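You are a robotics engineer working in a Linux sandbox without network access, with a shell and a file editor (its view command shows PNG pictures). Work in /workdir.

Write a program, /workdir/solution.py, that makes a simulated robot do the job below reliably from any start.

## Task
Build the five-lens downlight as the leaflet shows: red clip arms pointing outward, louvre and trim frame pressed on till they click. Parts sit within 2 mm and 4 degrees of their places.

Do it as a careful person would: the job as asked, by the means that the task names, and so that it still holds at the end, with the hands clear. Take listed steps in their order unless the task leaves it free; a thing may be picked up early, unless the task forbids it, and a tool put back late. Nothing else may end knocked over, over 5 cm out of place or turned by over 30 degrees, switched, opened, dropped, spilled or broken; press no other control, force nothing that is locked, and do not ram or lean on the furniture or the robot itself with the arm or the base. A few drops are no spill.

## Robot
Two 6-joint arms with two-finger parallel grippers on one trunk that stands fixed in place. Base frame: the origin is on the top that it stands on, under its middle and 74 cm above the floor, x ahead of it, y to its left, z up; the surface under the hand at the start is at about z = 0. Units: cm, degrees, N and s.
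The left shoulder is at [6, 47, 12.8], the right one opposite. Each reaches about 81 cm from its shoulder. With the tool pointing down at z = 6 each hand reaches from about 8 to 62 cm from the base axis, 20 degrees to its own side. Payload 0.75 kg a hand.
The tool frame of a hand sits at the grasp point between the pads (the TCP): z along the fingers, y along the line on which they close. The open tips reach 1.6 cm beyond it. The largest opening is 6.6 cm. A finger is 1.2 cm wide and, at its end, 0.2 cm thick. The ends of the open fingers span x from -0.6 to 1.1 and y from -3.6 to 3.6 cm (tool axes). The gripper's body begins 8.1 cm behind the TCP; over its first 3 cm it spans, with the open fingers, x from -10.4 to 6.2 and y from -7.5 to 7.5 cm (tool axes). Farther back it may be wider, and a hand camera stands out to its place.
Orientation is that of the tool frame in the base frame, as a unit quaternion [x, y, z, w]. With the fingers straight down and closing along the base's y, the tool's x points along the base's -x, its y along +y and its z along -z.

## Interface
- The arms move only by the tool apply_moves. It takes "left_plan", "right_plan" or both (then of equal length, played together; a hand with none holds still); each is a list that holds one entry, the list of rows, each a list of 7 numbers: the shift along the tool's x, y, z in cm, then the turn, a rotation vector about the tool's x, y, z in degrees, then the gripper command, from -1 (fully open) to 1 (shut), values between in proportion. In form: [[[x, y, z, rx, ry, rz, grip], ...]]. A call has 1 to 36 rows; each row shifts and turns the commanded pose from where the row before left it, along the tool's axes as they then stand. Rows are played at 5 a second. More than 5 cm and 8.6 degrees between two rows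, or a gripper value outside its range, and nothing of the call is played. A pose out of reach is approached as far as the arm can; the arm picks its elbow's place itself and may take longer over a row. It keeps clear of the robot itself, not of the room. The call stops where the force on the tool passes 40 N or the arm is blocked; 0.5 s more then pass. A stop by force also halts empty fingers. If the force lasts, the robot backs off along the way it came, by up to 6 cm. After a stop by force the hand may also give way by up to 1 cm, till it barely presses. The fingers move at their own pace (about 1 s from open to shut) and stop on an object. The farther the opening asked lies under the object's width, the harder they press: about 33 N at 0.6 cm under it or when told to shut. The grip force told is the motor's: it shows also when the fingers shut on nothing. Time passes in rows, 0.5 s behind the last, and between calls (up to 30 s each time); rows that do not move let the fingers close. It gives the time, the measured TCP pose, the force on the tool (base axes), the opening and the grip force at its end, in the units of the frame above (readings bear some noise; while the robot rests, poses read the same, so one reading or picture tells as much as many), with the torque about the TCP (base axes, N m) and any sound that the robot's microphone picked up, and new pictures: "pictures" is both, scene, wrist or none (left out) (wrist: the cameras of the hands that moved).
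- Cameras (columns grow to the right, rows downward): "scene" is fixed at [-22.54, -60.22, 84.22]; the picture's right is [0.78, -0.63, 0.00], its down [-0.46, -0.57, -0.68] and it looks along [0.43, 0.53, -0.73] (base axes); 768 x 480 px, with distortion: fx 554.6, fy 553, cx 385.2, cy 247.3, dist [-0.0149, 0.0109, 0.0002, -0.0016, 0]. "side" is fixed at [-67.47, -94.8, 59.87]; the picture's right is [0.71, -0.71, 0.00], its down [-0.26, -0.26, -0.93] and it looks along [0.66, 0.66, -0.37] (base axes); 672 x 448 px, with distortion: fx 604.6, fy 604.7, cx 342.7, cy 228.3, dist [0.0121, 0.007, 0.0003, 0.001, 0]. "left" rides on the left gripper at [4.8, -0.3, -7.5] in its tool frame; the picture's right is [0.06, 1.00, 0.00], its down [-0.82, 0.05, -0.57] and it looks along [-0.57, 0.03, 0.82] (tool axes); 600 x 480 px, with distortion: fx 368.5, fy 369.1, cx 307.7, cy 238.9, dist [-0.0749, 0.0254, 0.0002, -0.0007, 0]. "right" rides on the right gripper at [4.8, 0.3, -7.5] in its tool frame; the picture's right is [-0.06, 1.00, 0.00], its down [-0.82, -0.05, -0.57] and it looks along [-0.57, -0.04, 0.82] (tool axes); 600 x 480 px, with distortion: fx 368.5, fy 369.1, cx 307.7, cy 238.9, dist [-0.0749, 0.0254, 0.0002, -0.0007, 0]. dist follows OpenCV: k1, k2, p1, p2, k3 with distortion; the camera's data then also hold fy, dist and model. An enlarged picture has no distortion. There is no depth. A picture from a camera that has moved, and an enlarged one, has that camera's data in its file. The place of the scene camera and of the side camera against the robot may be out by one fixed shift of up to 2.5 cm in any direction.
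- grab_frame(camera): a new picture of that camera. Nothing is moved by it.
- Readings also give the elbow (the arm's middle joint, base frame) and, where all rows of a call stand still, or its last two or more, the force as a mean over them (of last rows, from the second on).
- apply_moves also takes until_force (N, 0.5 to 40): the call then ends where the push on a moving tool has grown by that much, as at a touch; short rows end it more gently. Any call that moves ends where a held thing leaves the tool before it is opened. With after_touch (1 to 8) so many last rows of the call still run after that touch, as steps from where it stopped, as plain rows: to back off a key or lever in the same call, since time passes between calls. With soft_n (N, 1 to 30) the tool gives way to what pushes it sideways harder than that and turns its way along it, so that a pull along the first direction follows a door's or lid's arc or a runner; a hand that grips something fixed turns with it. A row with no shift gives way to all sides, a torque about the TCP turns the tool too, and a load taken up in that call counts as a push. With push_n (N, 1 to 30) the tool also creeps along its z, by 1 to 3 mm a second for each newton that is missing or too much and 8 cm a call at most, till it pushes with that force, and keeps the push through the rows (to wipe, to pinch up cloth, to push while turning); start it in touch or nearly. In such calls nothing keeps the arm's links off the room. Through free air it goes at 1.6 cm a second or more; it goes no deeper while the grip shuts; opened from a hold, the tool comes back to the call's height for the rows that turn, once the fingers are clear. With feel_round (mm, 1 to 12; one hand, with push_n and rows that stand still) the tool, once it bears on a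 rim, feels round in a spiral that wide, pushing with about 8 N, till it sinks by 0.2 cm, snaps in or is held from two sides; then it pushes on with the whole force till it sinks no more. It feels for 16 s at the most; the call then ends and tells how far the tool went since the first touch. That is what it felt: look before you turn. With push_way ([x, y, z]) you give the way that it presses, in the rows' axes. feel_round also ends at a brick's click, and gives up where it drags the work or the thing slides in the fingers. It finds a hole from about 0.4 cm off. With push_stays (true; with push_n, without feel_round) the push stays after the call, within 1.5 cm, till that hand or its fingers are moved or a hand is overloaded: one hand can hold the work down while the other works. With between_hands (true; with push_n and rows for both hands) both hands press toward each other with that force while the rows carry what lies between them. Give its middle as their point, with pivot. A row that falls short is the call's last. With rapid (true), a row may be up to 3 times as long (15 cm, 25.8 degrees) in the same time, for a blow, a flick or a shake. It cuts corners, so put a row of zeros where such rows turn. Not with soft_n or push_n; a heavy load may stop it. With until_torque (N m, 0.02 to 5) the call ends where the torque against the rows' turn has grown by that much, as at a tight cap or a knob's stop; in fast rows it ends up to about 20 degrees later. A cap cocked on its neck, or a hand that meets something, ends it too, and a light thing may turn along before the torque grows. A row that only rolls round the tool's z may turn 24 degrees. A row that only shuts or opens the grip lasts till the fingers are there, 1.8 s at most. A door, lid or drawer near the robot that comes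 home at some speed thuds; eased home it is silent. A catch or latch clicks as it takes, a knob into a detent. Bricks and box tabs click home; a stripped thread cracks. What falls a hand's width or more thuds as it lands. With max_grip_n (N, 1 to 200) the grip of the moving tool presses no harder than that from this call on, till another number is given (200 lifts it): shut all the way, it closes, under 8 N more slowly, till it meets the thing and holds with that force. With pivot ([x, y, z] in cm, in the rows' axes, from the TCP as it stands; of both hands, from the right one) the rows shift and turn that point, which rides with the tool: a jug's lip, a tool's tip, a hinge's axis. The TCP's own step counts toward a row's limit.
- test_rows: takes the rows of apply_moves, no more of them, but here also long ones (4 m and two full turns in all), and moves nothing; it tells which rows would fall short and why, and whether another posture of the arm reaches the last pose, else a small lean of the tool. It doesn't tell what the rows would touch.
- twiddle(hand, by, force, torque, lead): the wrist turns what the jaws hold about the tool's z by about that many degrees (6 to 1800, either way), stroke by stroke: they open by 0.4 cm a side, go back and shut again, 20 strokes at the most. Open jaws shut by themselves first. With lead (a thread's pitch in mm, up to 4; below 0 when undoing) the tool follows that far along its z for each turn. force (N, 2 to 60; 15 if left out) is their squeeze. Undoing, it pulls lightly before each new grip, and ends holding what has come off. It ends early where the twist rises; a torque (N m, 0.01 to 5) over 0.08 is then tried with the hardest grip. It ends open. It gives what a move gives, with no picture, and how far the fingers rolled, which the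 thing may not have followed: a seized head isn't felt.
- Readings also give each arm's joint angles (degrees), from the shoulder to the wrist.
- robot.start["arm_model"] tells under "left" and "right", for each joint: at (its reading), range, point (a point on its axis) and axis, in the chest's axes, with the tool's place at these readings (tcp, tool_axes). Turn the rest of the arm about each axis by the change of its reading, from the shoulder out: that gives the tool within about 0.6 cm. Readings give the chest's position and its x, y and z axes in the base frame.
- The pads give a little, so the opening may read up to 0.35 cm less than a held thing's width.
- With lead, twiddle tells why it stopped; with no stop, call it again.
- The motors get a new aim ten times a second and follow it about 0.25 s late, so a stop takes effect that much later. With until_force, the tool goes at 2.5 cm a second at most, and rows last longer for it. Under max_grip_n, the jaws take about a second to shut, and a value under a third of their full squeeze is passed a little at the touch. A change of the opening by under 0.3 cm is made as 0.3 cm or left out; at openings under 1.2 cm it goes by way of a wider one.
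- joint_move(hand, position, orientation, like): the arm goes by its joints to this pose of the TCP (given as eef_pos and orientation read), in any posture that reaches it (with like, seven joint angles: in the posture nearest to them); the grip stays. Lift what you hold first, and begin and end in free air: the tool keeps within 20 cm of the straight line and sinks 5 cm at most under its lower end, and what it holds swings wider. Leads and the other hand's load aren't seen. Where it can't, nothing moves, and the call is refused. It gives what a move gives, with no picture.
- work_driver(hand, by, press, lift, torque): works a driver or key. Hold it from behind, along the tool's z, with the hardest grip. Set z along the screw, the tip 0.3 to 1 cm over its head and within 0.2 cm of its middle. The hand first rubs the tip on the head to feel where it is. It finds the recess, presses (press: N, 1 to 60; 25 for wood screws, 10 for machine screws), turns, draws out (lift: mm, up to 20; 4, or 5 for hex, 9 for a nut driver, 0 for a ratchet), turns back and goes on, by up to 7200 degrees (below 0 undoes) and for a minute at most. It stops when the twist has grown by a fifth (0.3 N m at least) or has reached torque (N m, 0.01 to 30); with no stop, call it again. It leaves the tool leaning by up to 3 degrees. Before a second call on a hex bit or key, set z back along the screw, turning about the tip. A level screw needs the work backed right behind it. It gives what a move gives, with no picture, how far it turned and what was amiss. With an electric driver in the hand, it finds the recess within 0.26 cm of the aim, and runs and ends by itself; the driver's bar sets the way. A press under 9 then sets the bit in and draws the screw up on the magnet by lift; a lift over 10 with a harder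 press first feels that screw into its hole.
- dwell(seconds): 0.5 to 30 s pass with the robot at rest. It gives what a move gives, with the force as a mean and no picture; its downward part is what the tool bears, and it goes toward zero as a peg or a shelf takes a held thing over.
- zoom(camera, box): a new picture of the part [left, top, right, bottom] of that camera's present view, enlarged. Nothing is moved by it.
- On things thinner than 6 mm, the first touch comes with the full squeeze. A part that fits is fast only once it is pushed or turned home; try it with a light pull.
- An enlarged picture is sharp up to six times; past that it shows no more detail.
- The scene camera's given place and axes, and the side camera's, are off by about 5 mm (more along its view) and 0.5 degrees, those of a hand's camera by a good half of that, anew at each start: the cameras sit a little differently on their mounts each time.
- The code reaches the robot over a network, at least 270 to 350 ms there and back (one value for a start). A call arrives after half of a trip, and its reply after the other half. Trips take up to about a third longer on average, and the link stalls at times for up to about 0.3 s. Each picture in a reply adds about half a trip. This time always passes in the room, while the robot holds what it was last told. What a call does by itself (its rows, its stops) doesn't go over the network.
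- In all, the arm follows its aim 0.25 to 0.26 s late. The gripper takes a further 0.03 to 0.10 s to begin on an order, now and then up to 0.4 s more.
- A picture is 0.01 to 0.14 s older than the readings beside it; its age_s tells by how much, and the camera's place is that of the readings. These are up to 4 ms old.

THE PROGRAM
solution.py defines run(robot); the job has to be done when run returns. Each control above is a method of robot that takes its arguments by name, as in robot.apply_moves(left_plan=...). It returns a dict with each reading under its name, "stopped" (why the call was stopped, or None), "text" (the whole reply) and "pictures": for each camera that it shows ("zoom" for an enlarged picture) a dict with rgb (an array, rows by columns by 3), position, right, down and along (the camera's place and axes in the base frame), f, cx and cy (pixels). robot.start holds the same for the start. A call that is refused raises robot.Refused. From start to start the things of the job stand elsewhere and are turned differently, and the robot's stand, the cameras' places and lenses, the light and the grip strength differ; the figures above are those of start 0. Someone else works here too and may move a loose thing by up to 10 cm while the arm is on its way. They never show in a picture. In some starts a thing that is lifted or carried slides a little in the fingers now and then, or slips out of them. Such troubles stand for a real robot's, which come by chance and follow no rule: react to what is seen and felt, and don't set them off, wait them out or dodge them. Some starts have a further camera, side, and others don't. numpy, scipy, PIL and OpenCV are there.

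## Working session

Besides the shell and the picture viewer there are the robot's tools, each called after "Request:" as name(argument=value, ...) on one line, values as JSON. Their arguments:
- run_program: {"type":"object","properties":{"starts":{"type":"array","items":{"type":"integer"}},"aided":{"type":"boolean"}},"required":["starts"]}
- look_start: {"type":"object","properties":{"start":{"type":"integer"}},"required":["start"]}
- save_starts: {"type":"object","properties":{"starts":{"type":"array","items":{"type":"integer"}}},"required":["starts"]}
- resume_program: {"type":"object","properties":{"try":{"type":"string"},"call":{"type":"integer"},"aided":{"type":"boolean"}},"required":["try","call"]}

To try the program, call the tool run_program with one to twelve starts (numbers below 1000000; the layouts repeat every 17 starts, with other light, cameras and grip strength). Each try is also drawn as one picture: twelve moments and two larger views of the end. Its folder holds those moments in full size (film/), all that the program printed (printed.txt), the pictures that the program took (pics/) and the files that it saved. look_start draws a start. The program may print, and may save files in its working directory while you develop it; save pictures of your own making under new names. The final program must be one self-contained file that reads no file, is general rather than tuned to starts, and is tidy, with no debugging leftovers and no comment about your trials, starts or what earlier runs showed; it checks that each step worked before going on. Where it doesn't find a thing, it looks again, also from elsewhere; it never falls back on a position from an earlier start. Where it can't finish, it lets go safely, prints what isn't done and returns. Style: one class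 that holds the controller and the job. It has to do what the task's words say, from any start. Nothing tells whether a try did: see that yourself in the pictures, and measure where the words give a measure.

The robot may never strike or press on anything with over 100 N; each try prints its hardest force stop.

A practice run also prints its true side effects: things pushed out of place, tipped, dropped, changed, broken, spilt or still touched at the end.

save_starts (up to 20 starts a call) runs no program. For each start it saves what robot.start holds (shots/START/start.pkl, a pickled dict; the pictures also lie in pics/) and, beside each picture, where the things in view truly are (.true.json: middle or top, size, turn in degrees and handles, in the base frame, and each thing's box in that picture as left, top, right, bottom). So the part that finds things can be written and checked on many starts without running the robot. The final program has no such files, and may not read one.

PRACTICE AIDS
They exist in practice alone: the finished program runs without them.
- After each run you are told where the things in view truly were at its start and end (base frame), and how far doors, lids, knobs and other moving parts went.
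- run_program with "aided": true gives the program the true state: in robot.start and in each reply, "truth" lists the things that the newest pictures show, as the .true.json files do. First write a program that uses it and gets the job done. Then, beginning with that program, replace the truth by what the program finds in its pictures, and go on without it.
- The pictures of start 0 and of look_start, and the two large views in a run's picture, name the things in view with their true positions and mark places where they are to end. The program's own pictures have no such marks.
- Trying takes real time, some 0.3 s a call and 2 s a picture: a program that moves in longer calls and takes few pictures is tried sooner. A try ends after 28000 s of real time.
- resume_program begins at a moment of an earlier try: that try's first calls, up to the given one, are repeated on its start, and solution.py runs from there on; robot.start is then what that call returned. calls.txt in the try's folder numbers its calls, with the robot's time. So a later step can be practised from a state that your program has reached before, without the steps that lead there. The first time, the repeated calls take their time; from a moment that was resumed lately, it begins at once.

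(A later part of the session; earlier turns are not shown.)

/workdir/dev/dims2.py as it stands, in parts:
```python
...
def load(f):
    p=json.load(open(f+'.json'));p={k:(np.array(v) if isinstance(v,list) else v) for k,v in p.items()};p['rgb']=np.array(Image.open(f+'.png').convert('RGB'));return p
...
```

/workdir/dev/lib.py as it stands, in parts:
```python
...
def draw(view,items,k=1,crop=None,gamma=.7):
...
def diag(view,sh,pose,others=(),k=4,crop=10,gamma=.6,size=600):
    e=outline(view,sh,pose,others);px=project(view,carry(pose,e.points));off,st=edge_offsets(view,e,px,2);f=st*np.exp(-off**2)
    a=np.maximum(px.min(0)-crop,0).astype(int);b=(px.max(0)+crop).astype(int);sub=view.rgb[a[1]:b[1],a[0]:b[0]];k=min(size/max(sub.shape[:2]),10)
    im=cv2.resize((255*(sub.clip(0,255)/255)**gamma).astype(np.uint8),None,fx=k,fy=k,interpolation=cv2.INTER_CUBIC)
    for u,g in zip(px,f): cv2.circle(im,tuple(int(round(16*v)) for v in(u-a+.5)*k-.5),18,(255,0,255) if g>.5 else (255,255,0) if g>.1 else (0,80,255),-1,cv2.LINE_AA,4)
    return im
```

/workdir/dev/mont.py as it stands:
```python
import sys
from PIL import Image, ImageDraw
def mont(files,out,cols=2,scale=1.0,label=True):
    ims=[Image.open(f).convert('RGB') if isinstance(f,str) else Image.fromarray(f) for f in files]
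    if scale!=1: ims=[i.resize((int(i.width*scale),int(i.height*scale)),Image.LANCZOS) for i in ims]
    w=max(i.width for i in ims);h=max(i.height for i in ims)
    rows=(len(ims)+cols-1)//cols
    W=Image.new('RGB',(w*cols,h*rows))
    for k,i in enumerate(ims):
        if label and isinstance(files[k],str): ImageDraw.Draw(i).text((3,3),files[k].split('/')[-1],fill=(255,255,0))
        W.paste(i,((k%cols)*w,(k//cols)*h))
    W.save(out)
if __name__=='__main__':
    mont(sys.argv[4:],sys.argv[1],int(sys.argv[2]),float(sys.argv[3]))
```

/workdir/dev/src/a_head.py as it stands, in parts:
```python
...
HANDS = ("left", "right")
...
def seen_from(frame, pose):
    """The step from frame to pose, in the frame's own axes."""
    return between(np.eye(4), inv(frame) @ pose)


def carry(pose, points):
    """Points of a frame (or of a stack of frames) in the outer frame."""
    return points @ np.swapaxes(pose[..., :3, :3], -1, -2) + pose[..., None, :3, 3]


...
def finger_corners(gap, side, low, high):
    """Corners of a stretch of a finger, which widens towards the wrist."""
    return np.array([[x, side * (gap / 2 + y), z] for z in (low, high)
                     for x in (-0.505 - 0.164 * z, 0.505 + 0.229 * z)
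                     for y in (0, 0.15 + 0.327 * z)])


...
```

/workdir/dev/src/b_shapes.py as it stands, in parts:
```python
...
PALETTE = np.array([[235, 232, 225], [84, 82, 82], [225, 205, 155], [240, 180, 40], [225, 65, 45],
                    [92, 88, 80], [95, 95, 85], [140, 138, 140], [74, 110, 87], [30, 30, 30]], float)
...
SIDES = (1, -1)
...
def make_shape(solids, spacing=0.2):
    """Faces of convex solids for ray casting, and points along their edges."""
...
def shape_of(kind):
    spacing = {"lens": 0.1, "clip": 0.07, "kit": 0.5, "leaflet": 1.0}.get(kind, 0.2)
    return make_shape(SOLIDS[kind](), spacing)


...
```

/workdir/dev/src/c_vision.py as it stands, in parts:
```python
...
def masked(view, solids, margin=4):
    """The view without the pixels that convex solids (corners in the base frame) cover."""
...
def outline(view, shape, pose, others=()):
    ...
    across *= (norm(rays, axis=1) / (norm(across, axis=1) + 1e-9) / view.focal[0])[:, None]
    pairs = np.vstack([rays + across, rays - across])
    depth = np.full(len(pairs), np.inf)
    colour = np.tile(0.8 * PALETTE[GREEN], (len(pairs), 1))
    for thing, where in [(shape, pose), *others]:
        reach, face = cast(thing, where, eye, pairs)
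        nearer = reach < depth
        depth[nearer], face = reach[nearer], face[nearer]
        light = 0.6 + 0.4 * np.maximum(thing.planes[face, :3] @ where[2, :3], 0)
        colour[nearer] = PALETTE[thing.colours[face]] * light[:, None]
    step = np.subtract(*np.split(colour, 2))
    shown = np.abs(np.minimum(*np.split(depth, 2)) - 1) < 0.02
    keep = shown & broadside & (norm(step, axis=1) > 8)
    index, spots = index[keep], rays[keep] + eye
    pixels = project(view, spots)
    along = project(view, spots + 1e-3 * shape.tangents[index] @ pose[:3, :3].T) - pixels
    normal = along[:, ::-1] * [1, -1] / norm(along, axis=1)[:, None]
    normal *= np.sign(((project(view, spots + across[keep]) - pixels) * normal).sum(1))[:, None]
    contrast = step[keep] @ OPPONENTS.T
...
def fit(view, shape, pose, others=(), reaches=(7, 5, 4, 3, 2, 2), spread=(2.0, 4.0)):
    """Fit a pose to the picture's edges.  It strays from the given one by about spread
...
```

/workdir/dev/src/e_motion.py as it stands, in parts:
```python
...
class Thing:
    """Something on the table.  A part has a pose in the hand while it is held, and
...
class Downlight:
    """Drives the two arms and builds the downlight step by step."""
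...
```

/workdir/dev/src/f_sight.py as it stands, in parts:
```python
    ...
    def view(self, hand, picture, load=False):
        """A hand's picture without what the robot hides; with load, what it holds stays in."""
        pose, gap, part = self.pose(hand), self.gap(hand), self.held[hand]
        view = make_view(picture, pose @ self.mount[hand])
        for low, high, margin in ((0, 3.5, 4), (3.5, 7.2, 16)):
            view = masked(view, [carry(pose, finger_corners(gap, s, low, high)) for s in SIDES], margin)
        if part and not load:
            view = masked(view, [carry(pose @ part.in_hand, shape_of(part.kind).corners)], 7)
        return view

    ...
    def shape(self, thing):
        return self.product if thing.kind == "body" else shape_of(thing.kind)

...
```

```bash
cd /workdir; cat runs/018_start11/log.txt | head -20; cat >> dev/lib.py <<'E'
from PIL import Image
def trace(run):
    R=glob.glob(f'/workdir/runs/{run}*')[0];shots,calls=pickle.load(open(R+'/trace.pkl','rb'));return R,shots,calls
def shot(R,sh,load=False):
    """rebuild a Downlight and its view at a picture"""
    f=glob.glob(R+'/pics/*%03d_%s.png'%(sh['n'],sh['hand']))[0];p=dict(sh['picture'],rgb=np.array(Image.open(f).convert('RGB')))
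    d=Downlight.__new__(Downlight);h=sh['hand'];d.things=[];d.held={k:None for k in HANDS};d.mount={h:sh['mount']};d.pose=lambda _:sh['pose'];d.gap=lambda _:sh['gap'];so=list(shape_of('body').solids)
    for t in sh['things']:
        t=dict(t);hd=t.pop('held');th=Thing(**t);d.things.append(th)
        if hd: d.held[h]=th
        if th.seat is not None: so+=[(carry(th.seat,c),k) for c,k in shape_of(th.kind).solids]
    d.product=make_shape(so,.15) if len(so)>len(shape_of('body').solids) else shape_of('body')
    return d,d.view(h,p,load),p
def show(run,ns,out='v/a.png',cols=3,scale=1,k=1):
    R,S,_=trace(run);ims=[]
    for sh in S:
        if sh['n'] in ns:
            d,v,p=shot(R,sh,True);h=d.held[sh['hand']]
            it=[(d.shape(t),sh['pose']@t.in_hand if t is h else t.pose) for t in d.things if t.seat is None and t.kind!='leaflet']
            im=draw(v,it,k);cv2.putText(im,str(sh['n']),(5,20),0,.7,(255,255,0),2);ims.append(im)
    mont(ims,out,cols,scale)
E
ls runs/018_start11/pics | tail -22 | tr '\n' ' '; python3 - <<'E'
exec(open('/workdir/dev/lib.py').read())
R,S,C=trace('018');print([s['n'] for s in S]);print(C[45][2]['text'])
show('018',[s['n'] for s in S][10:16])
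E
```

```text
30 64s site (array([37., -3.]), np.float64(90.0))
48 97s SETBACK the body is not seen in the fingers
49 99s site (array([37., -3.]), np.float64(90.0))
52 107s SETBACK the body is not seen in the fingers
53 110s site (array([37., -3.]), np.float64(90.0))
56 116s SETBACK the body is not seen in the fingers
57 120s site (array([37., -3.]), np.float64(90.0))
60 126s SETBACK the body is not seen in the fingers
61 130s site (array([37., -3.]), np.float64(90.0))
64 135s SETBACK the body is not seen in the fingers
65 140s site (array([37., -3.]), np.float64(90.0))
68 145s SETBACK the body is not seen in the fingers
71 156s cpu 47
035_left.json 035_left.png 039_left.json 039_left.png 043_left.json 043_left.png 046_left.json 046_left.png 048_left.json 048_left.png 062_left.json 062_left.png 068_left.json 068_left.png 073_left.json 073_left.png 078_left.json 078_left.png 083_left.json 083_left.png 088_left.json 088_left.png [1, 4, 7, 10, 13, 16, 21, 24, 27, 30, 33, 35, 37, 48, 52, 56, 60, 64, 68]
time_s: 93.3
left_eef_pos: [38.18, 7.16, 2.51]
left_orientation: [0.11, 0.994, 0.006, -0.006]
left_wrist_force: [1.6, -1.4, 0.4]
left_mean force: [0.08, 0.25, -0.73]
left_torque: [-0.01, 0.06, -0.01]
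left_finger_gap: 3.38
left_grasp_force: 31.9
left_joint angles: [51.1, 38.4, 0.0, 71.3, 0.0, 71.2, 38.4]
left_elbow: [20.59, 28.89, 32.61]
right_eef_pos: [31.79, -46.77, 23.53]
right_orientation: [-0.004, 1.0, 0.002, -0.011]
right_wrist_force: [1.2, 0.4, 0.5]
right_mean force: [0.88, 0.07, 0.22]
right_torque: [0.04, 0.06, 0.05]
right_finger_gap: 6.6
right_grasp_force: 0.1
right_joint angles: [0.4, -18.2, 0.0, 107.6, 0.2, 92.0, -0.2]
right_elbow: [2.3, -47.01, 43.19]
left joints allow a turn about the tool's z of: [210.0, -130.0]
chest position: [0.01, 0.01, 12.78]
chest axes: [[1.0, 0.0, 0.0], [0.0, 1.0, 0.0], [0.0, 0.0, 1.0]]Traceback (most recent call last):
  File "<stdin>", line 3, in <module>
  File "<string>", line 59, in show
  File "<string>", line 47, in shot
IndexError: list index out of range
```

View /workdir/v/a.png

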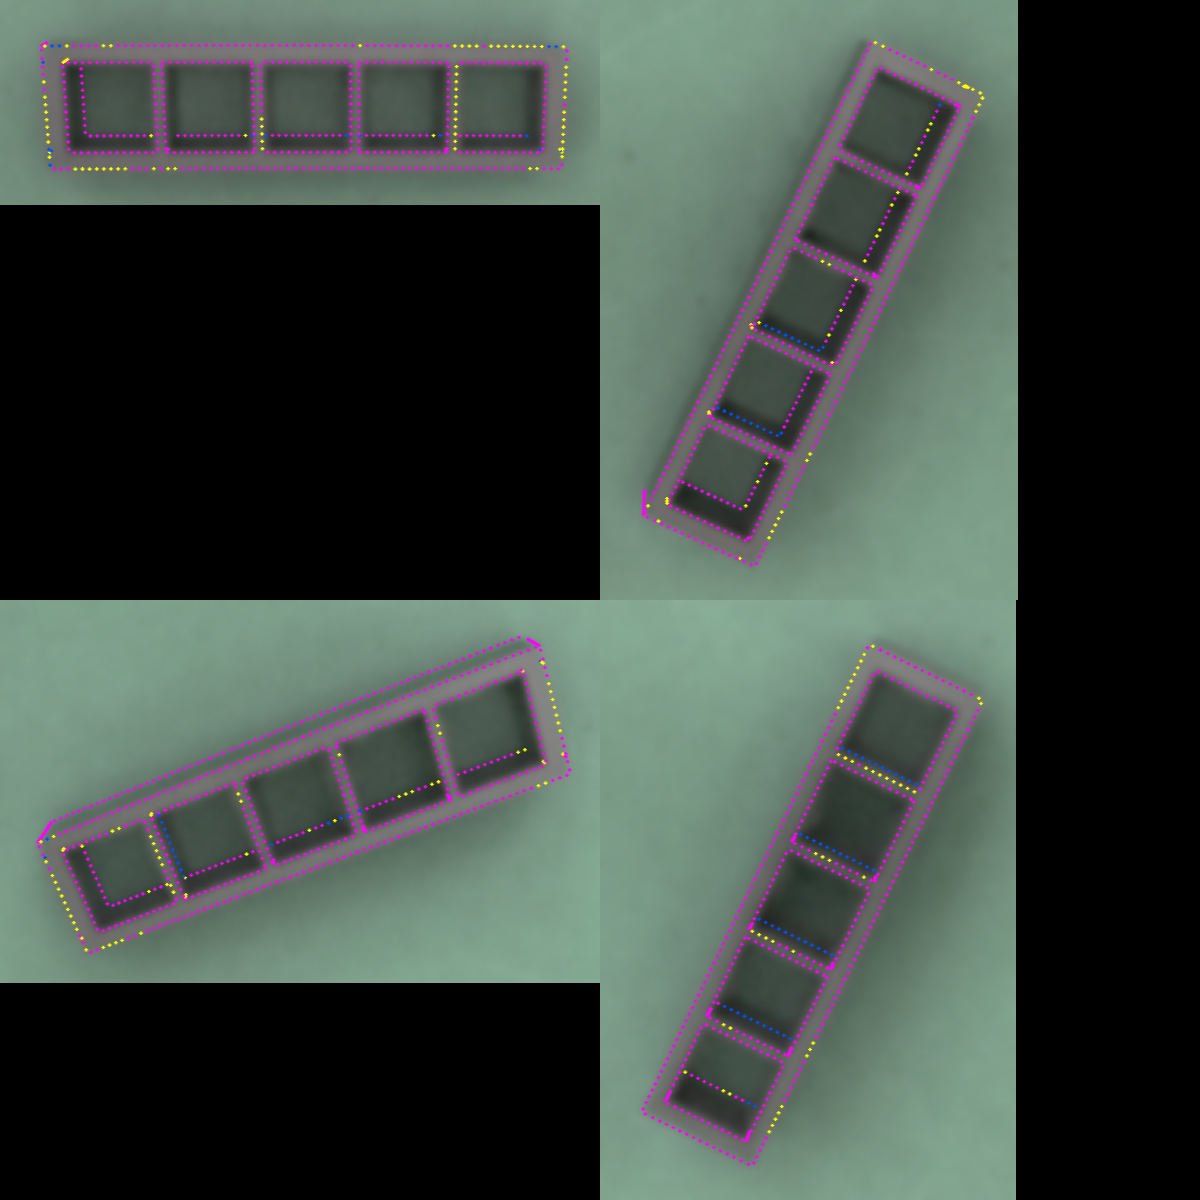

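```bash
cd /workdir; python3 - <<'E'
p='dev/lib.py';s=open(p).read()
s=s.replace("shots,calls=pickle.load(open(R+'/trace.pkl','rb'));return R,shots,calls","""shots,calls=pickle.load(open(R+'/trace.pkl','rb'))
    F=sorted([f for f in glob.glob(R+'/pics/*.png') if f.endswith(('left.png','right.png'))],key=lambda f:int(f.split('/')[-1].split('_')[0]))[-len(shots):]
    for s,f in zip(shots,F): s['file']=f
    return R,shots,calls""").replace("f=glob.glob(R+'/pics/*%03d_%s.png'%(sh['n'],sh['hand']))[0];","f=sh['file'];")
open(p,'w').write(s)
E
python3 - <<'E'
exec(open('/workdir/dev/lib.py').read())
show('018',[33,35,37,48,52,56])
E
```

```text
(no output)
```

View /workdir/v/a.png

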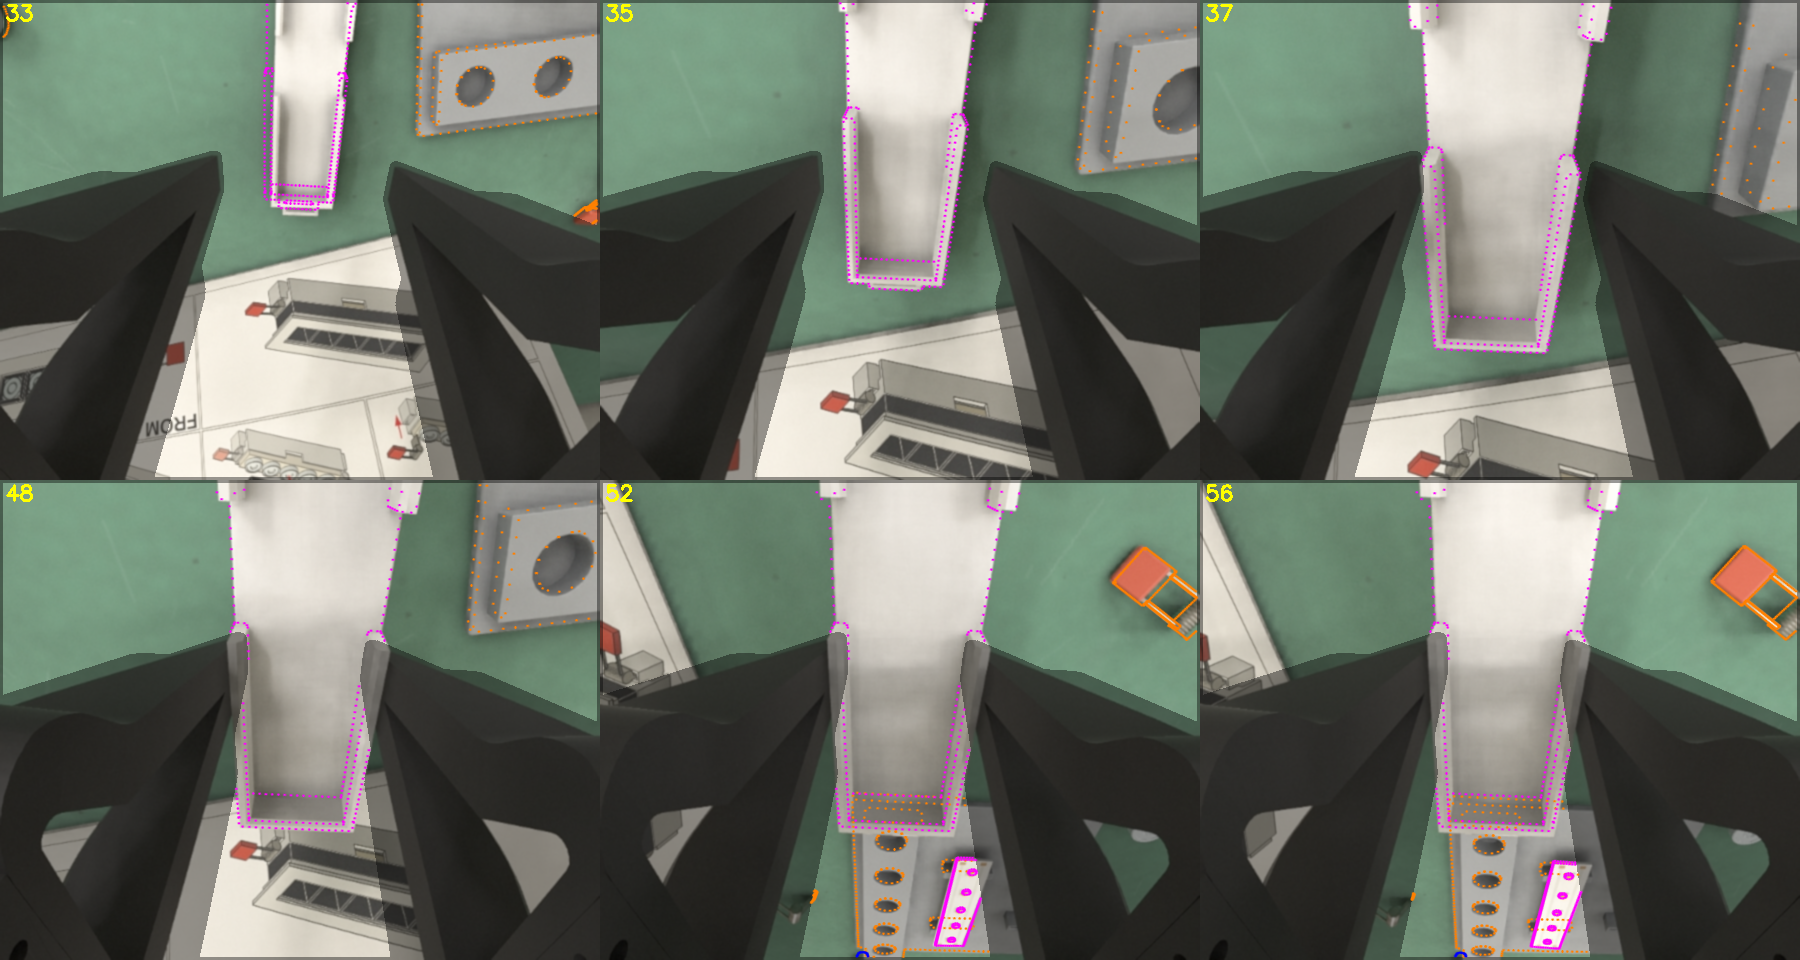

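```bash
cd /workdir; python3 - <<'E'
p='dev/src/c_vision.py';s=open(p).read()
s=s.replace('''        light = 0.6 + 0.4 * np.maximum(thing.planes[face, :3] @ where[2, :3], 0)
        colour[nearer] = PALETTE[thing.colours[face]] * light[:, None]
''','''        shadow = 32 * (1 - np.maximum(thing.planes[face, :3] @ where[2, :3], 0))
        colour[nearer] = PALETTE[thing.colours[face]] - shadow[:, None]
''')
open(p,'w').write(s)
p='dev/src/f_sight.py';s=open(p).read()
s=s.replace('''        for low, high, margin in ((0, 3.5, 4), (3.5, 7.2, 16)):
            view = masked(view, [carry(pose, finger_corners(gap, s, low, high)) for s in SIDES], margin)
''','''        view = masked(view, [carry(pose, finger_corners(width, side, *stretch)) for side in SIDES
                             for width, stretch in ((gap, (0, 7.2)), (gap + 1, (3, 7.2)), (gap + 3, (4, 7.2)))], 3)
''')
open(p,'w').write(s)
E
python3 - <<'E'
exec(open('/workdir/dev/lib.py').read())
R,S,C=trace('018');ims=[]
for sh in S:
    if sh['n'] in(48,52):
        d,v,p=shot(R,sh,True);b=d.held['left'];f=fit(v,d.product,sh['pose']@b.in_hand,spread=(.4,3));print(f.support,seen_from(sh['pose']@b.in_hand,f.pose),np.sqrt(np.diag(f.covariance)))
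        ims.append(diag(v,d.product,f.pose,size=700,gamma=1));ims.append(draw(v,[],1))
mont(ims[2:],'v/a.png',2)
E
```

```text
0.6181475886783031 [-0.02 -0.02  0.03  0.06  0.04  0.14] [0.02 0.02 0.03 0.69 0.26 0.14]
0.6956639676072006 [-0.08 -0.03 -0.04 -0.13  2.32  0.02] [0.02 0.02 0.03 0.27 0.61 0.15]
```

View /workdir/v/a.png

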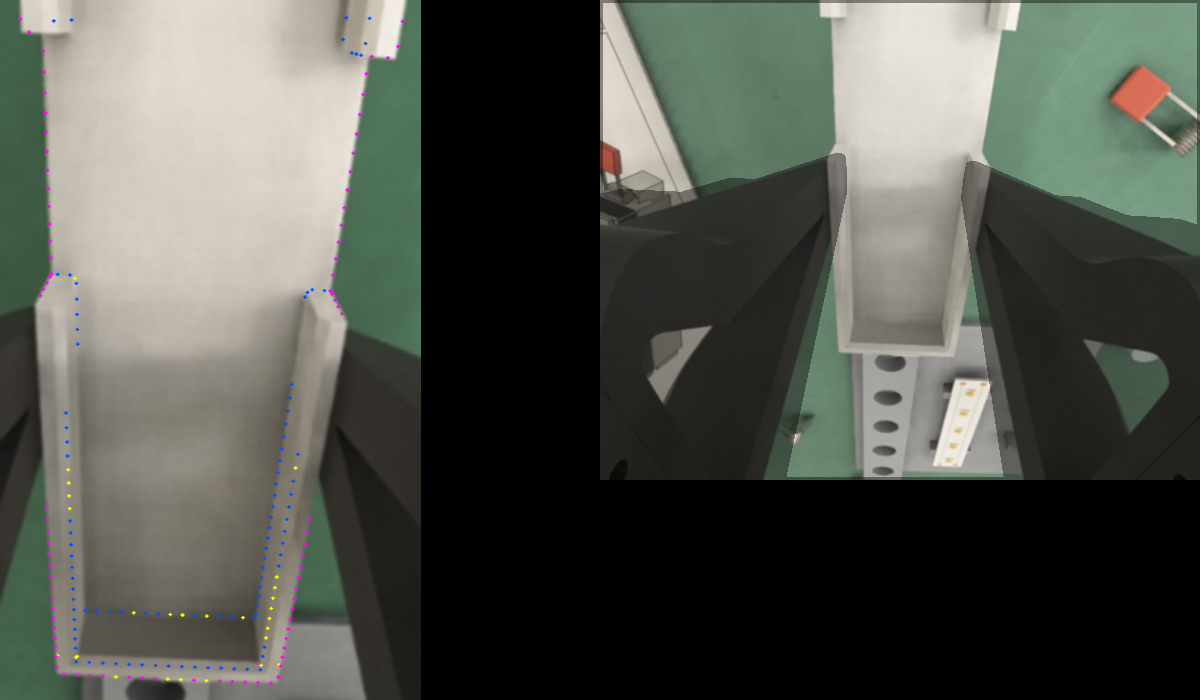

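```bash
cd /workdir && wc -l dev/src/*.py dev/x_dev.py && cat dev/mk.sh && cat dev/src/a_head.py dev/src/b_shapes.py
```

```text
  168 dev/src/a_head.py
  213 dev/src/b_shapes.py
  175 dev/src/c_vision.py
  167 dev/src/d_search.py
  248 dev/src/e_motion.py
  234 dev/src/f_sight.py
  109 dev/src/g_plan.py
  305 dev/src/h_job.py
   35 dev/x_dev.py
 1654 total
cd /workdir; cat dev/src/*.py dev/${1:-x_dev}.py > solution.py; python3 -c "import solution"
"""Assemble the five-lens downlight with two arms and their hand cameras.

Lengths are in cm, angles in degrees, and poses are 4 x 4 matrices in the base
frame.  A hand's pose is that of its pinch frame: the origin lies between the
very ends of the fingers, z points up to the wrist and x towards the camera.
A part's frame has x along its length and z up, as it stands in the product.
"""
from dataclasses import dataclass
from functools import lru_cache
from itertools import product
from types import SimpleNamespace

import cv2
import numpy as np
from numpy.linalg import inv, norm
from scipy.spatial import ConvexHull
from scipy.spatial.transform import Rotation

X, Y, Z = 0, 1, 2
HANDS = ("left", "right")


# ---------------------------------------------------------------- rigid motions

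def shift(x=0.0, y=0.0, z=0.0):
    pose = np.eye(4)
    pose[:3, 3] = x, y, z
    return pose


def turn(axis, degrees):
    """A turn about X, Y or Z, or a stack of them for an array of angles."""
    angle = np.radians(degrees)
    pose = np.tile(np.eye(4), np.shape(angle) + (1, 1))
    i, j = (axis + 1) % 3, (axis + 2) % 3
    pose[..., i, i] = pose[..., j, j] = np.cos(angle)
    pose[..., j, i] = np.sin(angle)
    pose[..., i, j] = -np.sin(angle)
    return pose


def moved(pose, step):
    """The pose after a shift and a turn about its origin, both in base axes."""
    result = shift(*(pose[:3, 3] + step[:3]))
    result[:3, :3] = Rotation.from_rotvec(step[3:], degrees=True).as_matrix() @ pose[:3, :3]
    return result


def between(start, end):
    """The step for which moved(start, step) is end."""
    rotation = Rotation.from_matrix(end[:3, :3] @ start[:3, :3].T)
    return np.r_[end[:3, 3] - start[:3, 3], rotation.as_rotvec(degrees=True)]


def seen_from(frame, pose):
    """The step from frame to pose, in the frame's own axes."""
    return between(np.eye(4), inv(frame) @ pose)


def carry(pose, points):
    """Points of a frame (or of a stack of frames) in the outer frame."""
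    return points @ np.swapaxes(pose[..., :3, :3], -1, -2) + pose[..., None, :3, 3]


def tilt_of(pose):
    return np.degrees(np.arccos(np.clip(pose[..., 2, 2], -1, 1)))


def heading_of(pose):
    return np.degrees(np.arctan2(pose[1, 0], pose[0, 0]))


def standing(x, y, heading, z=0.0):
    return shift(x, y, z) @ turn(Z, heading)


# ------------------------------------------------------------------------- arms

SHOULDER = {"left": (6.0, 47.0, 12.8), "right": (6.0, -47.0, 12.8)}
ELBOW = (6.0, 0.0, 30.0)
FOREARM = 30.0
TOOL_TO_PINCH = shift(0.365, 0, 1.65) @ turn(X, 180)
WRIST_TO_PINCH = shift(19.97) @ turn(Y, 90) @ TOOL_TO_PINCH
# Turned further inwards than this, the waist brings the arm against its own foot.
JOINT_LOW = {"left": [-75, -60, -84, -150, 12, -171], "right": [-48, -60, -84, -150, 12, -171]}
JOINT_HIGH = {"left": [48, 68, 84, 150, 123, 171], "right": [75, 68, 84, 150, 123, 171]}
DEAD_BAND = np.array([0.33, 0.7, 0.5, 0.1, 0.1, 0.3])  # lost to friction, each way
STIFFNESS = np.array([43.0, 265.0, 227.0, 10.0, 37.0, 10.0])  # N m per radian
FULL_GAP = 6.6

# Balls (x, y, z, radius) that cover the links, each in its link's frame.
UPPER_ARM_BALLS = np.array([[0, 0, z, 4.5] for z in (10, 16, 22, 28)] + [[6, 0, 30, 4.5]])
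FOREARM_BALLS = np.array([[x, 0, 0, 4.0] for x in (5, 10, 15, 20, 25, 30)])
GRIPPER_BALLS = np.array(
    [[-0.4, y, 12.0, 2.7] for y in (-5, -2, 2, 5)]
    + [[x, y, 12.2, 2.7] for x in (-4.5, -8.2) for y in (-1.5, 1.5)]
    + [[4.0, 0, 11.0, 2.2], [-0.4, 0, 16.5, 3.5], [-5.0, 0, 16.0, 3.0]])


def link_poses(hand, joints):
    """Poses of upper arm, forearm and hand for one posture or a stack of them."""
    q = np.moveaxis(joints, -1, 0)
    upper = shift(*SHOULDER[hand]) @ turn(Z, q[0]) @ turn(Y, q[1])
    fore = upper @ shift(*ELBOW) @ turn(Y, q[2])
    wrist = fore @ shift(FOREARM) @ turn(X, q[3]) @ turn(Y, q[4]) @ turn(X, q[5])
    return upper, fore, wrist @ WRIST_TO_PINCH


def hand_pose(hand, joints):
    return link_poses(hand, joints)[2]


def posture(hand, pose):
    """Elbow-up joint angles for hand poses; NaN where they are out of reach."""
    wrist = pose @ inv(WRIST_TO_PINCH)
    x, y, z = np.moveaxis(wrist[..., :3, 3] - SHOULDER[hand], -1, 0)
    out, upper = np.hypot(x, y), norm(ELBOW)
    span = np.hypot(out, z)
    cosine = (upper ** 2 + span ** 2 - FOREARM ** 2) / (2 * upper * span)
    rise = np.arctan2(z, out) + np.arccos(np.where(cosine < 1, cosine, np.nan))
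    waist = np.degrees(np.arctan2(y, x))
    shoulder = np.degrees(np.arctan2(ELBOW[2], ELBOW[0]) - rise)
    dip = -np.degrees(np.arctan2(z - upper * np.sin(rise), out - upper * np.cos(rise)))
    m = turn(Y, -dip) @ turn(Z, -waist) @ wrist
    angles = [np.arctan2(m[..., 1, 0], -m[..., 2, 0]), np.arccos(np.clip(m[..., 0, 0], -1, 1)),
              np.arctan2(m[..., 0, 1], m[..., 0, 2])]
    return np.stack([waist, shoulder, dip - shoulder, *np.degrees(angles)], -1)


def joint_room(hand, joints):
    """Degrees left to the nearest joint limit; negative beyond it or out of reach."""
    room = np.minimum(joints - JOINT_LOW[hand], JOINT_HIGH[hand] - joints).min(-1)
    return np.nan_to_num(room, nan=-1.0)


def jacobian(hand, joints):
    """The hand's step for one degree of each joint."""
    poses = hand_pose(hand, joints + np.vstack([np.zeros(6), np.eye(6) * 1e-3]))
    return np.array([between(poses[0], pose) for pose in poses[1:]]).T * 1e3


def placed_balls(pose, balls):
    centres = carry(pose, balls[:, :3])
    return np.concatenate([centres, np.broadcast_to(balls[:, 3:], centres[..., :1].shape)], -1)


def arm_balls(hand, joints, extra=None):
    """Balls that cover an arm, and extra ones that ride in its hand."""
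    riding = GRIPPER_BALLS if extra is None else np.vstack([GRIPPER_BALLS, extra])
    links = zip(link_poses(hand, joints), (UPPER_ARM_BALLS, FOREARM_BALLS, riding))
    return np.concatenate([placed_balls(pose, balls) for pose, balls in links], -2)


def finger_corners(gap, side, low, high):
    """Corners of a stretch of a finger, which widens towards the wrist."""
    return np.array([[x, side * (gap / 2 + y), z] for z in (low, high)
                     for x in (-0.505 - 0.164 * z, 0.505 + 0.229 * z)
                     for y in (0, 0.15 + 0.327 * z)])


def finger_balls(gap):
    """Small balls that line both fingers."""
    balls = []
    for side, z in product((1, -1), (0.1, 0.5, 1.0, 1.7, 2.6, 4.0, 6.0, 8.0)):
        radius = min(0.08 + 0.165 * z, 1.0)
        for x in np.linspace(radius - 0.505 - 0.164 * z, 0.505 + 0.229 * z - radius, 3):
            balls.append([x, side * (gap / 2 + radius), z, radius])
    return np.array(balls)


# ----------------------------------------------------------------------- shapes

WHITE, BLACK, BEIGE, YELLOW, RED, STEEL, SHADE, GREY, GREEN, DARK = range(10)
PALETTE = np.array([[235, 232, 225], [84, 82, 82], [225, 205, 155], [240, 180, 40], [225, 65, 45],
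                    [92, 88, 80], [95, 95, 85], [140, 138, 140], [74, 110, 87], [30, 30, 30]], float)
PITCH = 2.7
STATIONS = PITCH * np.arange(-2, 3)
SIDES = (1, -1)


def box(x0, x1, y0, y1, z0, z1):
    return np.array(list(product((x0, x1), (y0, y1), (z0, z1))), float)


def cone(bottom_radius, top_radius, z0, z1, x=0.0, facets=20):
    angle = np.arange(facets) * 2 * np.pi / facets
    circle = np.c_[np.cos(angle), np.sin(angle), 0 * angle] * 2 / (1 + np.cos(np.pi / facets))
    return np.vstack([circle * bottom_radius + [x, 0, z0], circle * top_radius + [x, 0, z1]])


def walls(outer, inner, z0, z1):
    """Four boxes that frame an opening; outer and inner are half length and half width."""
    (x, y), (a, b) = outer, inner
    return ([box(-x, x, s * b, s * y, z0, z1) for s in SIDES]
            + [box(s * a, s * x, -b, b, z0, z1) for s in SIDES])


def painted(colour, solids):
    return [(corners, colour) for corners in solids]


def body_solids():
    solids = [box(-7.2, 7.2, -1.7, 1.7, 0, 1.72)]
    for end in SIDES:
        solids.append(box(end * 6.9, end * 7.2, -1.7, 1.7, 1.72, 2.8))
        solids += [box(end * 1.3, end * 6.9, s * 1.4, s * 1.7, 1.72, 2.8) for s in SIDES]
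        solids += [wall + [end * 7.65, 0, 0] for wall in walls((0.45, 1.03), (0.14, 0.74), 0, 2.06)]
    return painted(WHITE, solids)


def board_solids():
    diodes = [cone(0.28, 0.28, 0.16, 0.29, x, 10) for x in STATIONS]
    return painted(WHITE, [box(-6.8, 6.8, -1.3, 1.3, 0, 0.16)]) + painted(YELLOW, diodes)


def carrier_solids():
    holes = [cone(0.975, 0.975, 1.29, 1.303, x) for x in STATIONS]
    return painted(BEIGE, [box(-6.85, 6.85, -1.35, 1.35, 0, 1.3)]) + painted(SHADE, holes)


def lens_solids():
    return painted(WHITE, [cone(1.2, 1.2, 1.03, 1.6), cone(0.47, 0.95, 0, 1.03)])


def clip_solids():
    arm = shift(z=0.38) @ turn(Y, -5)
    sleeve = np.vstack([box(1.91, 3.51, -0.85, 0.85, -0.09, 0.09),
                        box(1.99, 3.43, -0.77, 0.77, -0.18, 0.18)])
    wires = [carry(arm, box(0.2, 1.91, s * 0.57, s * 0.72, -0.075, 0.075)) for s in SIDES]
    coil = carry(turn(X, 90), cone(0.48, 0.48, -0.8, 0.8, facets=14))
    blade = box(-0.38, -0.18, -0.7, 0.7, -1.82, -0.38)
    return painted(RED, [carry(arm, sleeve)]) + painted(STEEL, [coil, blade] + wires)


def louvre_solids():
    dividers = [box(x - 0.11, x + 0.11, -1.245, 1.245, 1.2, 2.6) for x in STATIONS[1:] - PITCH / 2]
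    return painted(BLACK, walls((7.2, 1.7), (6.645, 1.245), 0, 2.6) + dividers)


def trim_solids():
    return painted(WHITE, walls((8.15, 2.7), (6.65, 1.25), 0.92, 1.2)
                   + walls((7.45, 1.95), (7.25, 1.75), 0, 0.92))


def kit_solids():
    solids = [box(-11, 11, -8.5, 8.5, 0, 0.6), box(-10.3, 10.3, 4.0, 7.65, 0.6, 1.7)]
    solids += [box(s * 1.9, s * 2.8, -6.6, -4.5, 0.6, 1.9) for s in SIDES]
    solids += [box(s * 4.1, s * 4.9, -1.9, 1.9, 0.6, 1.5) for s in SIDES]
    holes = [cone(1.0, 1.0, 1.69, 1.703, x, 14) + [0, 5.83, 0] for x in 4.22 * np.arange(-2, 3)]
    return painted(GREY, solids) + painted(SHADE, holes)


def leaflet_solids():
    return painted(WHITE, [carry(turn(Y, 27.2), box(0, 0.1, -21, 21, 0, 29.7))])


SOLIDS = {"body": body_solids, "board": board_solids, "carrier": carrier_solids,
          "lens": lens_solids, "clip": clip_solids, "louvre": louvre_solids,
          "trim": trim_solids, "kit": kit_solids, "leaflet": leaflet_solids}


def make_shape(solids, spacing=0.2):
    """Faces of convex solids for ray casting, and points along their edges."""
    planes, colours, owners, marks = [], [], [], []
    for number, (corners, colour) in enumerate(solids):
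        hull = ConvexHull(corners)
        _, first, face = np.unique(hull.equations.round(5) + 0.0, axis=0,
                                   return_index=True, return_inverse=True)
        planes.append(hull.equations[first])
        colours += [colour] * len(first)
        owners += [number] * len(first)
        for i, k in product(range(len(hull.simplices)), range(3)):
            j = hull.neighbors[i, k]
            if j > i and face[i] != face[j]:
                a, b = corners[np.delete(hull.simplices[i], k)]
                count = max(1, round(norm(b - a) / spacing))
                sides = np.r_[(b - a) / norm(b - a), hull.equations[i, :3], hull.equations[j, :3]]
                marks += [np.r_[a + (b - a) * (n + 0.5) / count, sides] for n in range(count)]
    marks, owners = np.array(marks), np.array(owners)
    corners = np.vstack([corners for corners, _ in solids])
    return SimpleNamespace(
        solids=solids, planes=np.vstack(planes).astype(np.float32), colours=np.array(colours),
        owners=owners, starts=np.flatnonzero(np.diff(owners, prepend=-1)), corners=corners,
        points=marks[:, :3], tangents=marks[:, 3:6], normals=(marks[:, 6:9], marks[:, 9:]),
        low=corners.min(0), high=corners.max(0))


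@lru_cache
def shape_of(kind):
    spacing = {"lens": 0.1, "clip": 0.07, "kit": 0.5, "leaflet": 1.0}.get(kind, 0.2)
    return make_shape(SOLIDS[kind](), spacing)


def cast(shape, pose, origin, rays):
    """Where rays first meet a shape, in ray lengths, and the faces that they meet."""
    origin = carry(inv(pose), origin[None])[0].astype(np.float32)
    slope = (rays @ pose[:3, :3]).astype(np.float32) @ shape.planes[:, :3].T
    slope[np.abs(slope) < 1e-7] = 1e-7
    reach = -(shape.planes[:, :3] @ origin + shape.planes[:, 3]) / slope
    entries = np.where(slope < 0, reach, -np.inf)
    entry = np.maximum.reduceat(entries, shape.starts, 1)
    leave = np.minimum.reduceat(np.where(slope > 0, reach, np.inf), shape.starts, 1)
    entry[(entry >= leave) | (entry <= 0)] = np.inf
    nearest = entry.argmin(1)
    return entry.min(1), np.where(shape.owners == nearest[:, None], entries, -np.inf).argmax(1)


# The seats of the parts in the body's frame, in the leaflet's order.
SEATS = {"board": [shift(z=1.72)], "carrier": [shift(z=1.88)],
         "lens": [shift(x, 0, 2.15) for x in STATIONS],
         "clip": [turn(Z, angle) @ shift(7.93, 0, 2.56) for angle in (0, 180)],
         "louvre": [shift(z=2.8)], "trim": [shift(z=4.48)]}
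ENTRY = {"board": 1.08, "carrier": 0.92, "lens": 1.03, "clip": 1.32, "louvre": 0.95, "trim": 0.92}
SMALL = ("lens", "clip")
PRESSED = ("clip", "louvre", "trim")
WIDTH = {"body": 3.4, "board": 2.6, "carrier": 2.7, "lens": 2.4, "clip": 1.6, "louvre": 3.4, "trim": 5.4}
# The point of a part that the pads close on (x, z), and how far the fingertips reach past it.
PINCH = {"body": (0, 1.15, 0.5), "board": (0, 0.08, 0.33), "carrier": (0, 0.78, 0.45),
         "lens": (0, 1.31, 0.36), "clip": (0.12, 0, 0.35), "louvre": (0, 1.6, 0.6), "trim": (0, 1.06, 0.6)}
# How the hand may lean along a part for the fingers to stay clear as it is fitted.
LEAN = {"body": (-60, 60), "board": (-15, 15), "carrier": (-15, 15), "lens": (-30, 30),
        "clip": (-5, 25), "louvre": (-10, 10), "trim": (-10, 10)}


def resting(kind, attitude):
    """A part's pose when it lies on level ground in that attitude."""
    return shift(z=-carry(attitude, shape_of(kind).corners)[:, 2].min()) @ attitude


@lru_cache
def bounds_of(kind):
    """Convex hulls, as planes, that together enclose a thing."""
    shape = shape_of(kind)
    groups = [box(*np.c_[shape.low, shape.high].ravel())]
    if kind == "kit":
        groups = [corners for corners, colour in shape.solids if colour == GREY]
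    elif kind == "leaflet":
        groups = [np.vstack([shape.corners, box(19, 19.3, -21, 21, 0, 0.1)])]
    return [np.unique(ConvexHull(corners).equations.round(5), axis=0) for corners in groups]


@lru_cache
def part_balls(kind):
    """A row of balls that covers a part."""
    shape = shape_of(kind)
    _, y, z = (shape.low + shape.high) / 2
    radius = norm((shape.high - shape.low)[1:]) / 2
    ends = shape.low[0] + radius / 2, shape.high[0] - radius / 2
    return np.array([[x, y, z, radius] for x in np.linspace(*ends, 7)])


def symmetries(kind, seated=False):
    """Turns that leave a part as it is; in its seat, those that leave room for the fingers."""
    if kind == "lens":
        return turn(Z, np.array([0, 20, -20, 180, 200, 160]) if seated else np.arange(0, 360, 15))
    return turn(Z, np.array([0] if kind == "clip" else [0, 180]))


@lru_cache
def grasps(kind):
    """Hand poses in a part's frame, and how awkward each is."""
    x, z, depth = PINCH[kind]
    slides = (0,) if kind in SMALL else (0, 2.5, -2.5, 4.5, -4.5, 5.8, -5.8)
    leans = range(-60, 61, 5 if kind == "clip" else 10)
    poses, costs = [], []
    for slide, lean, flip in product(slides, leans, (0, 180) if kind == "clip" else (0,)):
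        poses.append(shift(x + slide, 0, z) @ turn(Y, lean) @ turn(Z, flip) @ shift(z=-depth))
        costs.append(abs(slide) / 2 + abs(lean) / 10 + flip / 90)
    return np.array(poses), np.array(costs)


def suits(kind, grasp, spare=0.0):
    """Whether a part can be fitted with that grasp; spare widens the limits."""
    x, z, depth = PINCH[kind]
    pinched = (grasp @ shift(z=depth))[..., :3, 3] - [x, 0, z]
    lean = np.degrees(np.arctan2(grasp[..., 0, 2], grasp[..., 2, 2]))
    low, high = LEAN[kind]
    return ((np.abs(pinched[..., 0]) < 0.01 + (0.3 if kind in SMALL else 0.6) * spare)
            & (np.abs(pinched[..., 2]) < 0.01 + 0.4 * spare)
            & (np.abs(grasp[..., 2, 1]) < 0.01 + 0.12 * spare)
            & (lean > low - 0.1 - 7 * spare) & (lean < high + 0.1 + 7 * spare))
```

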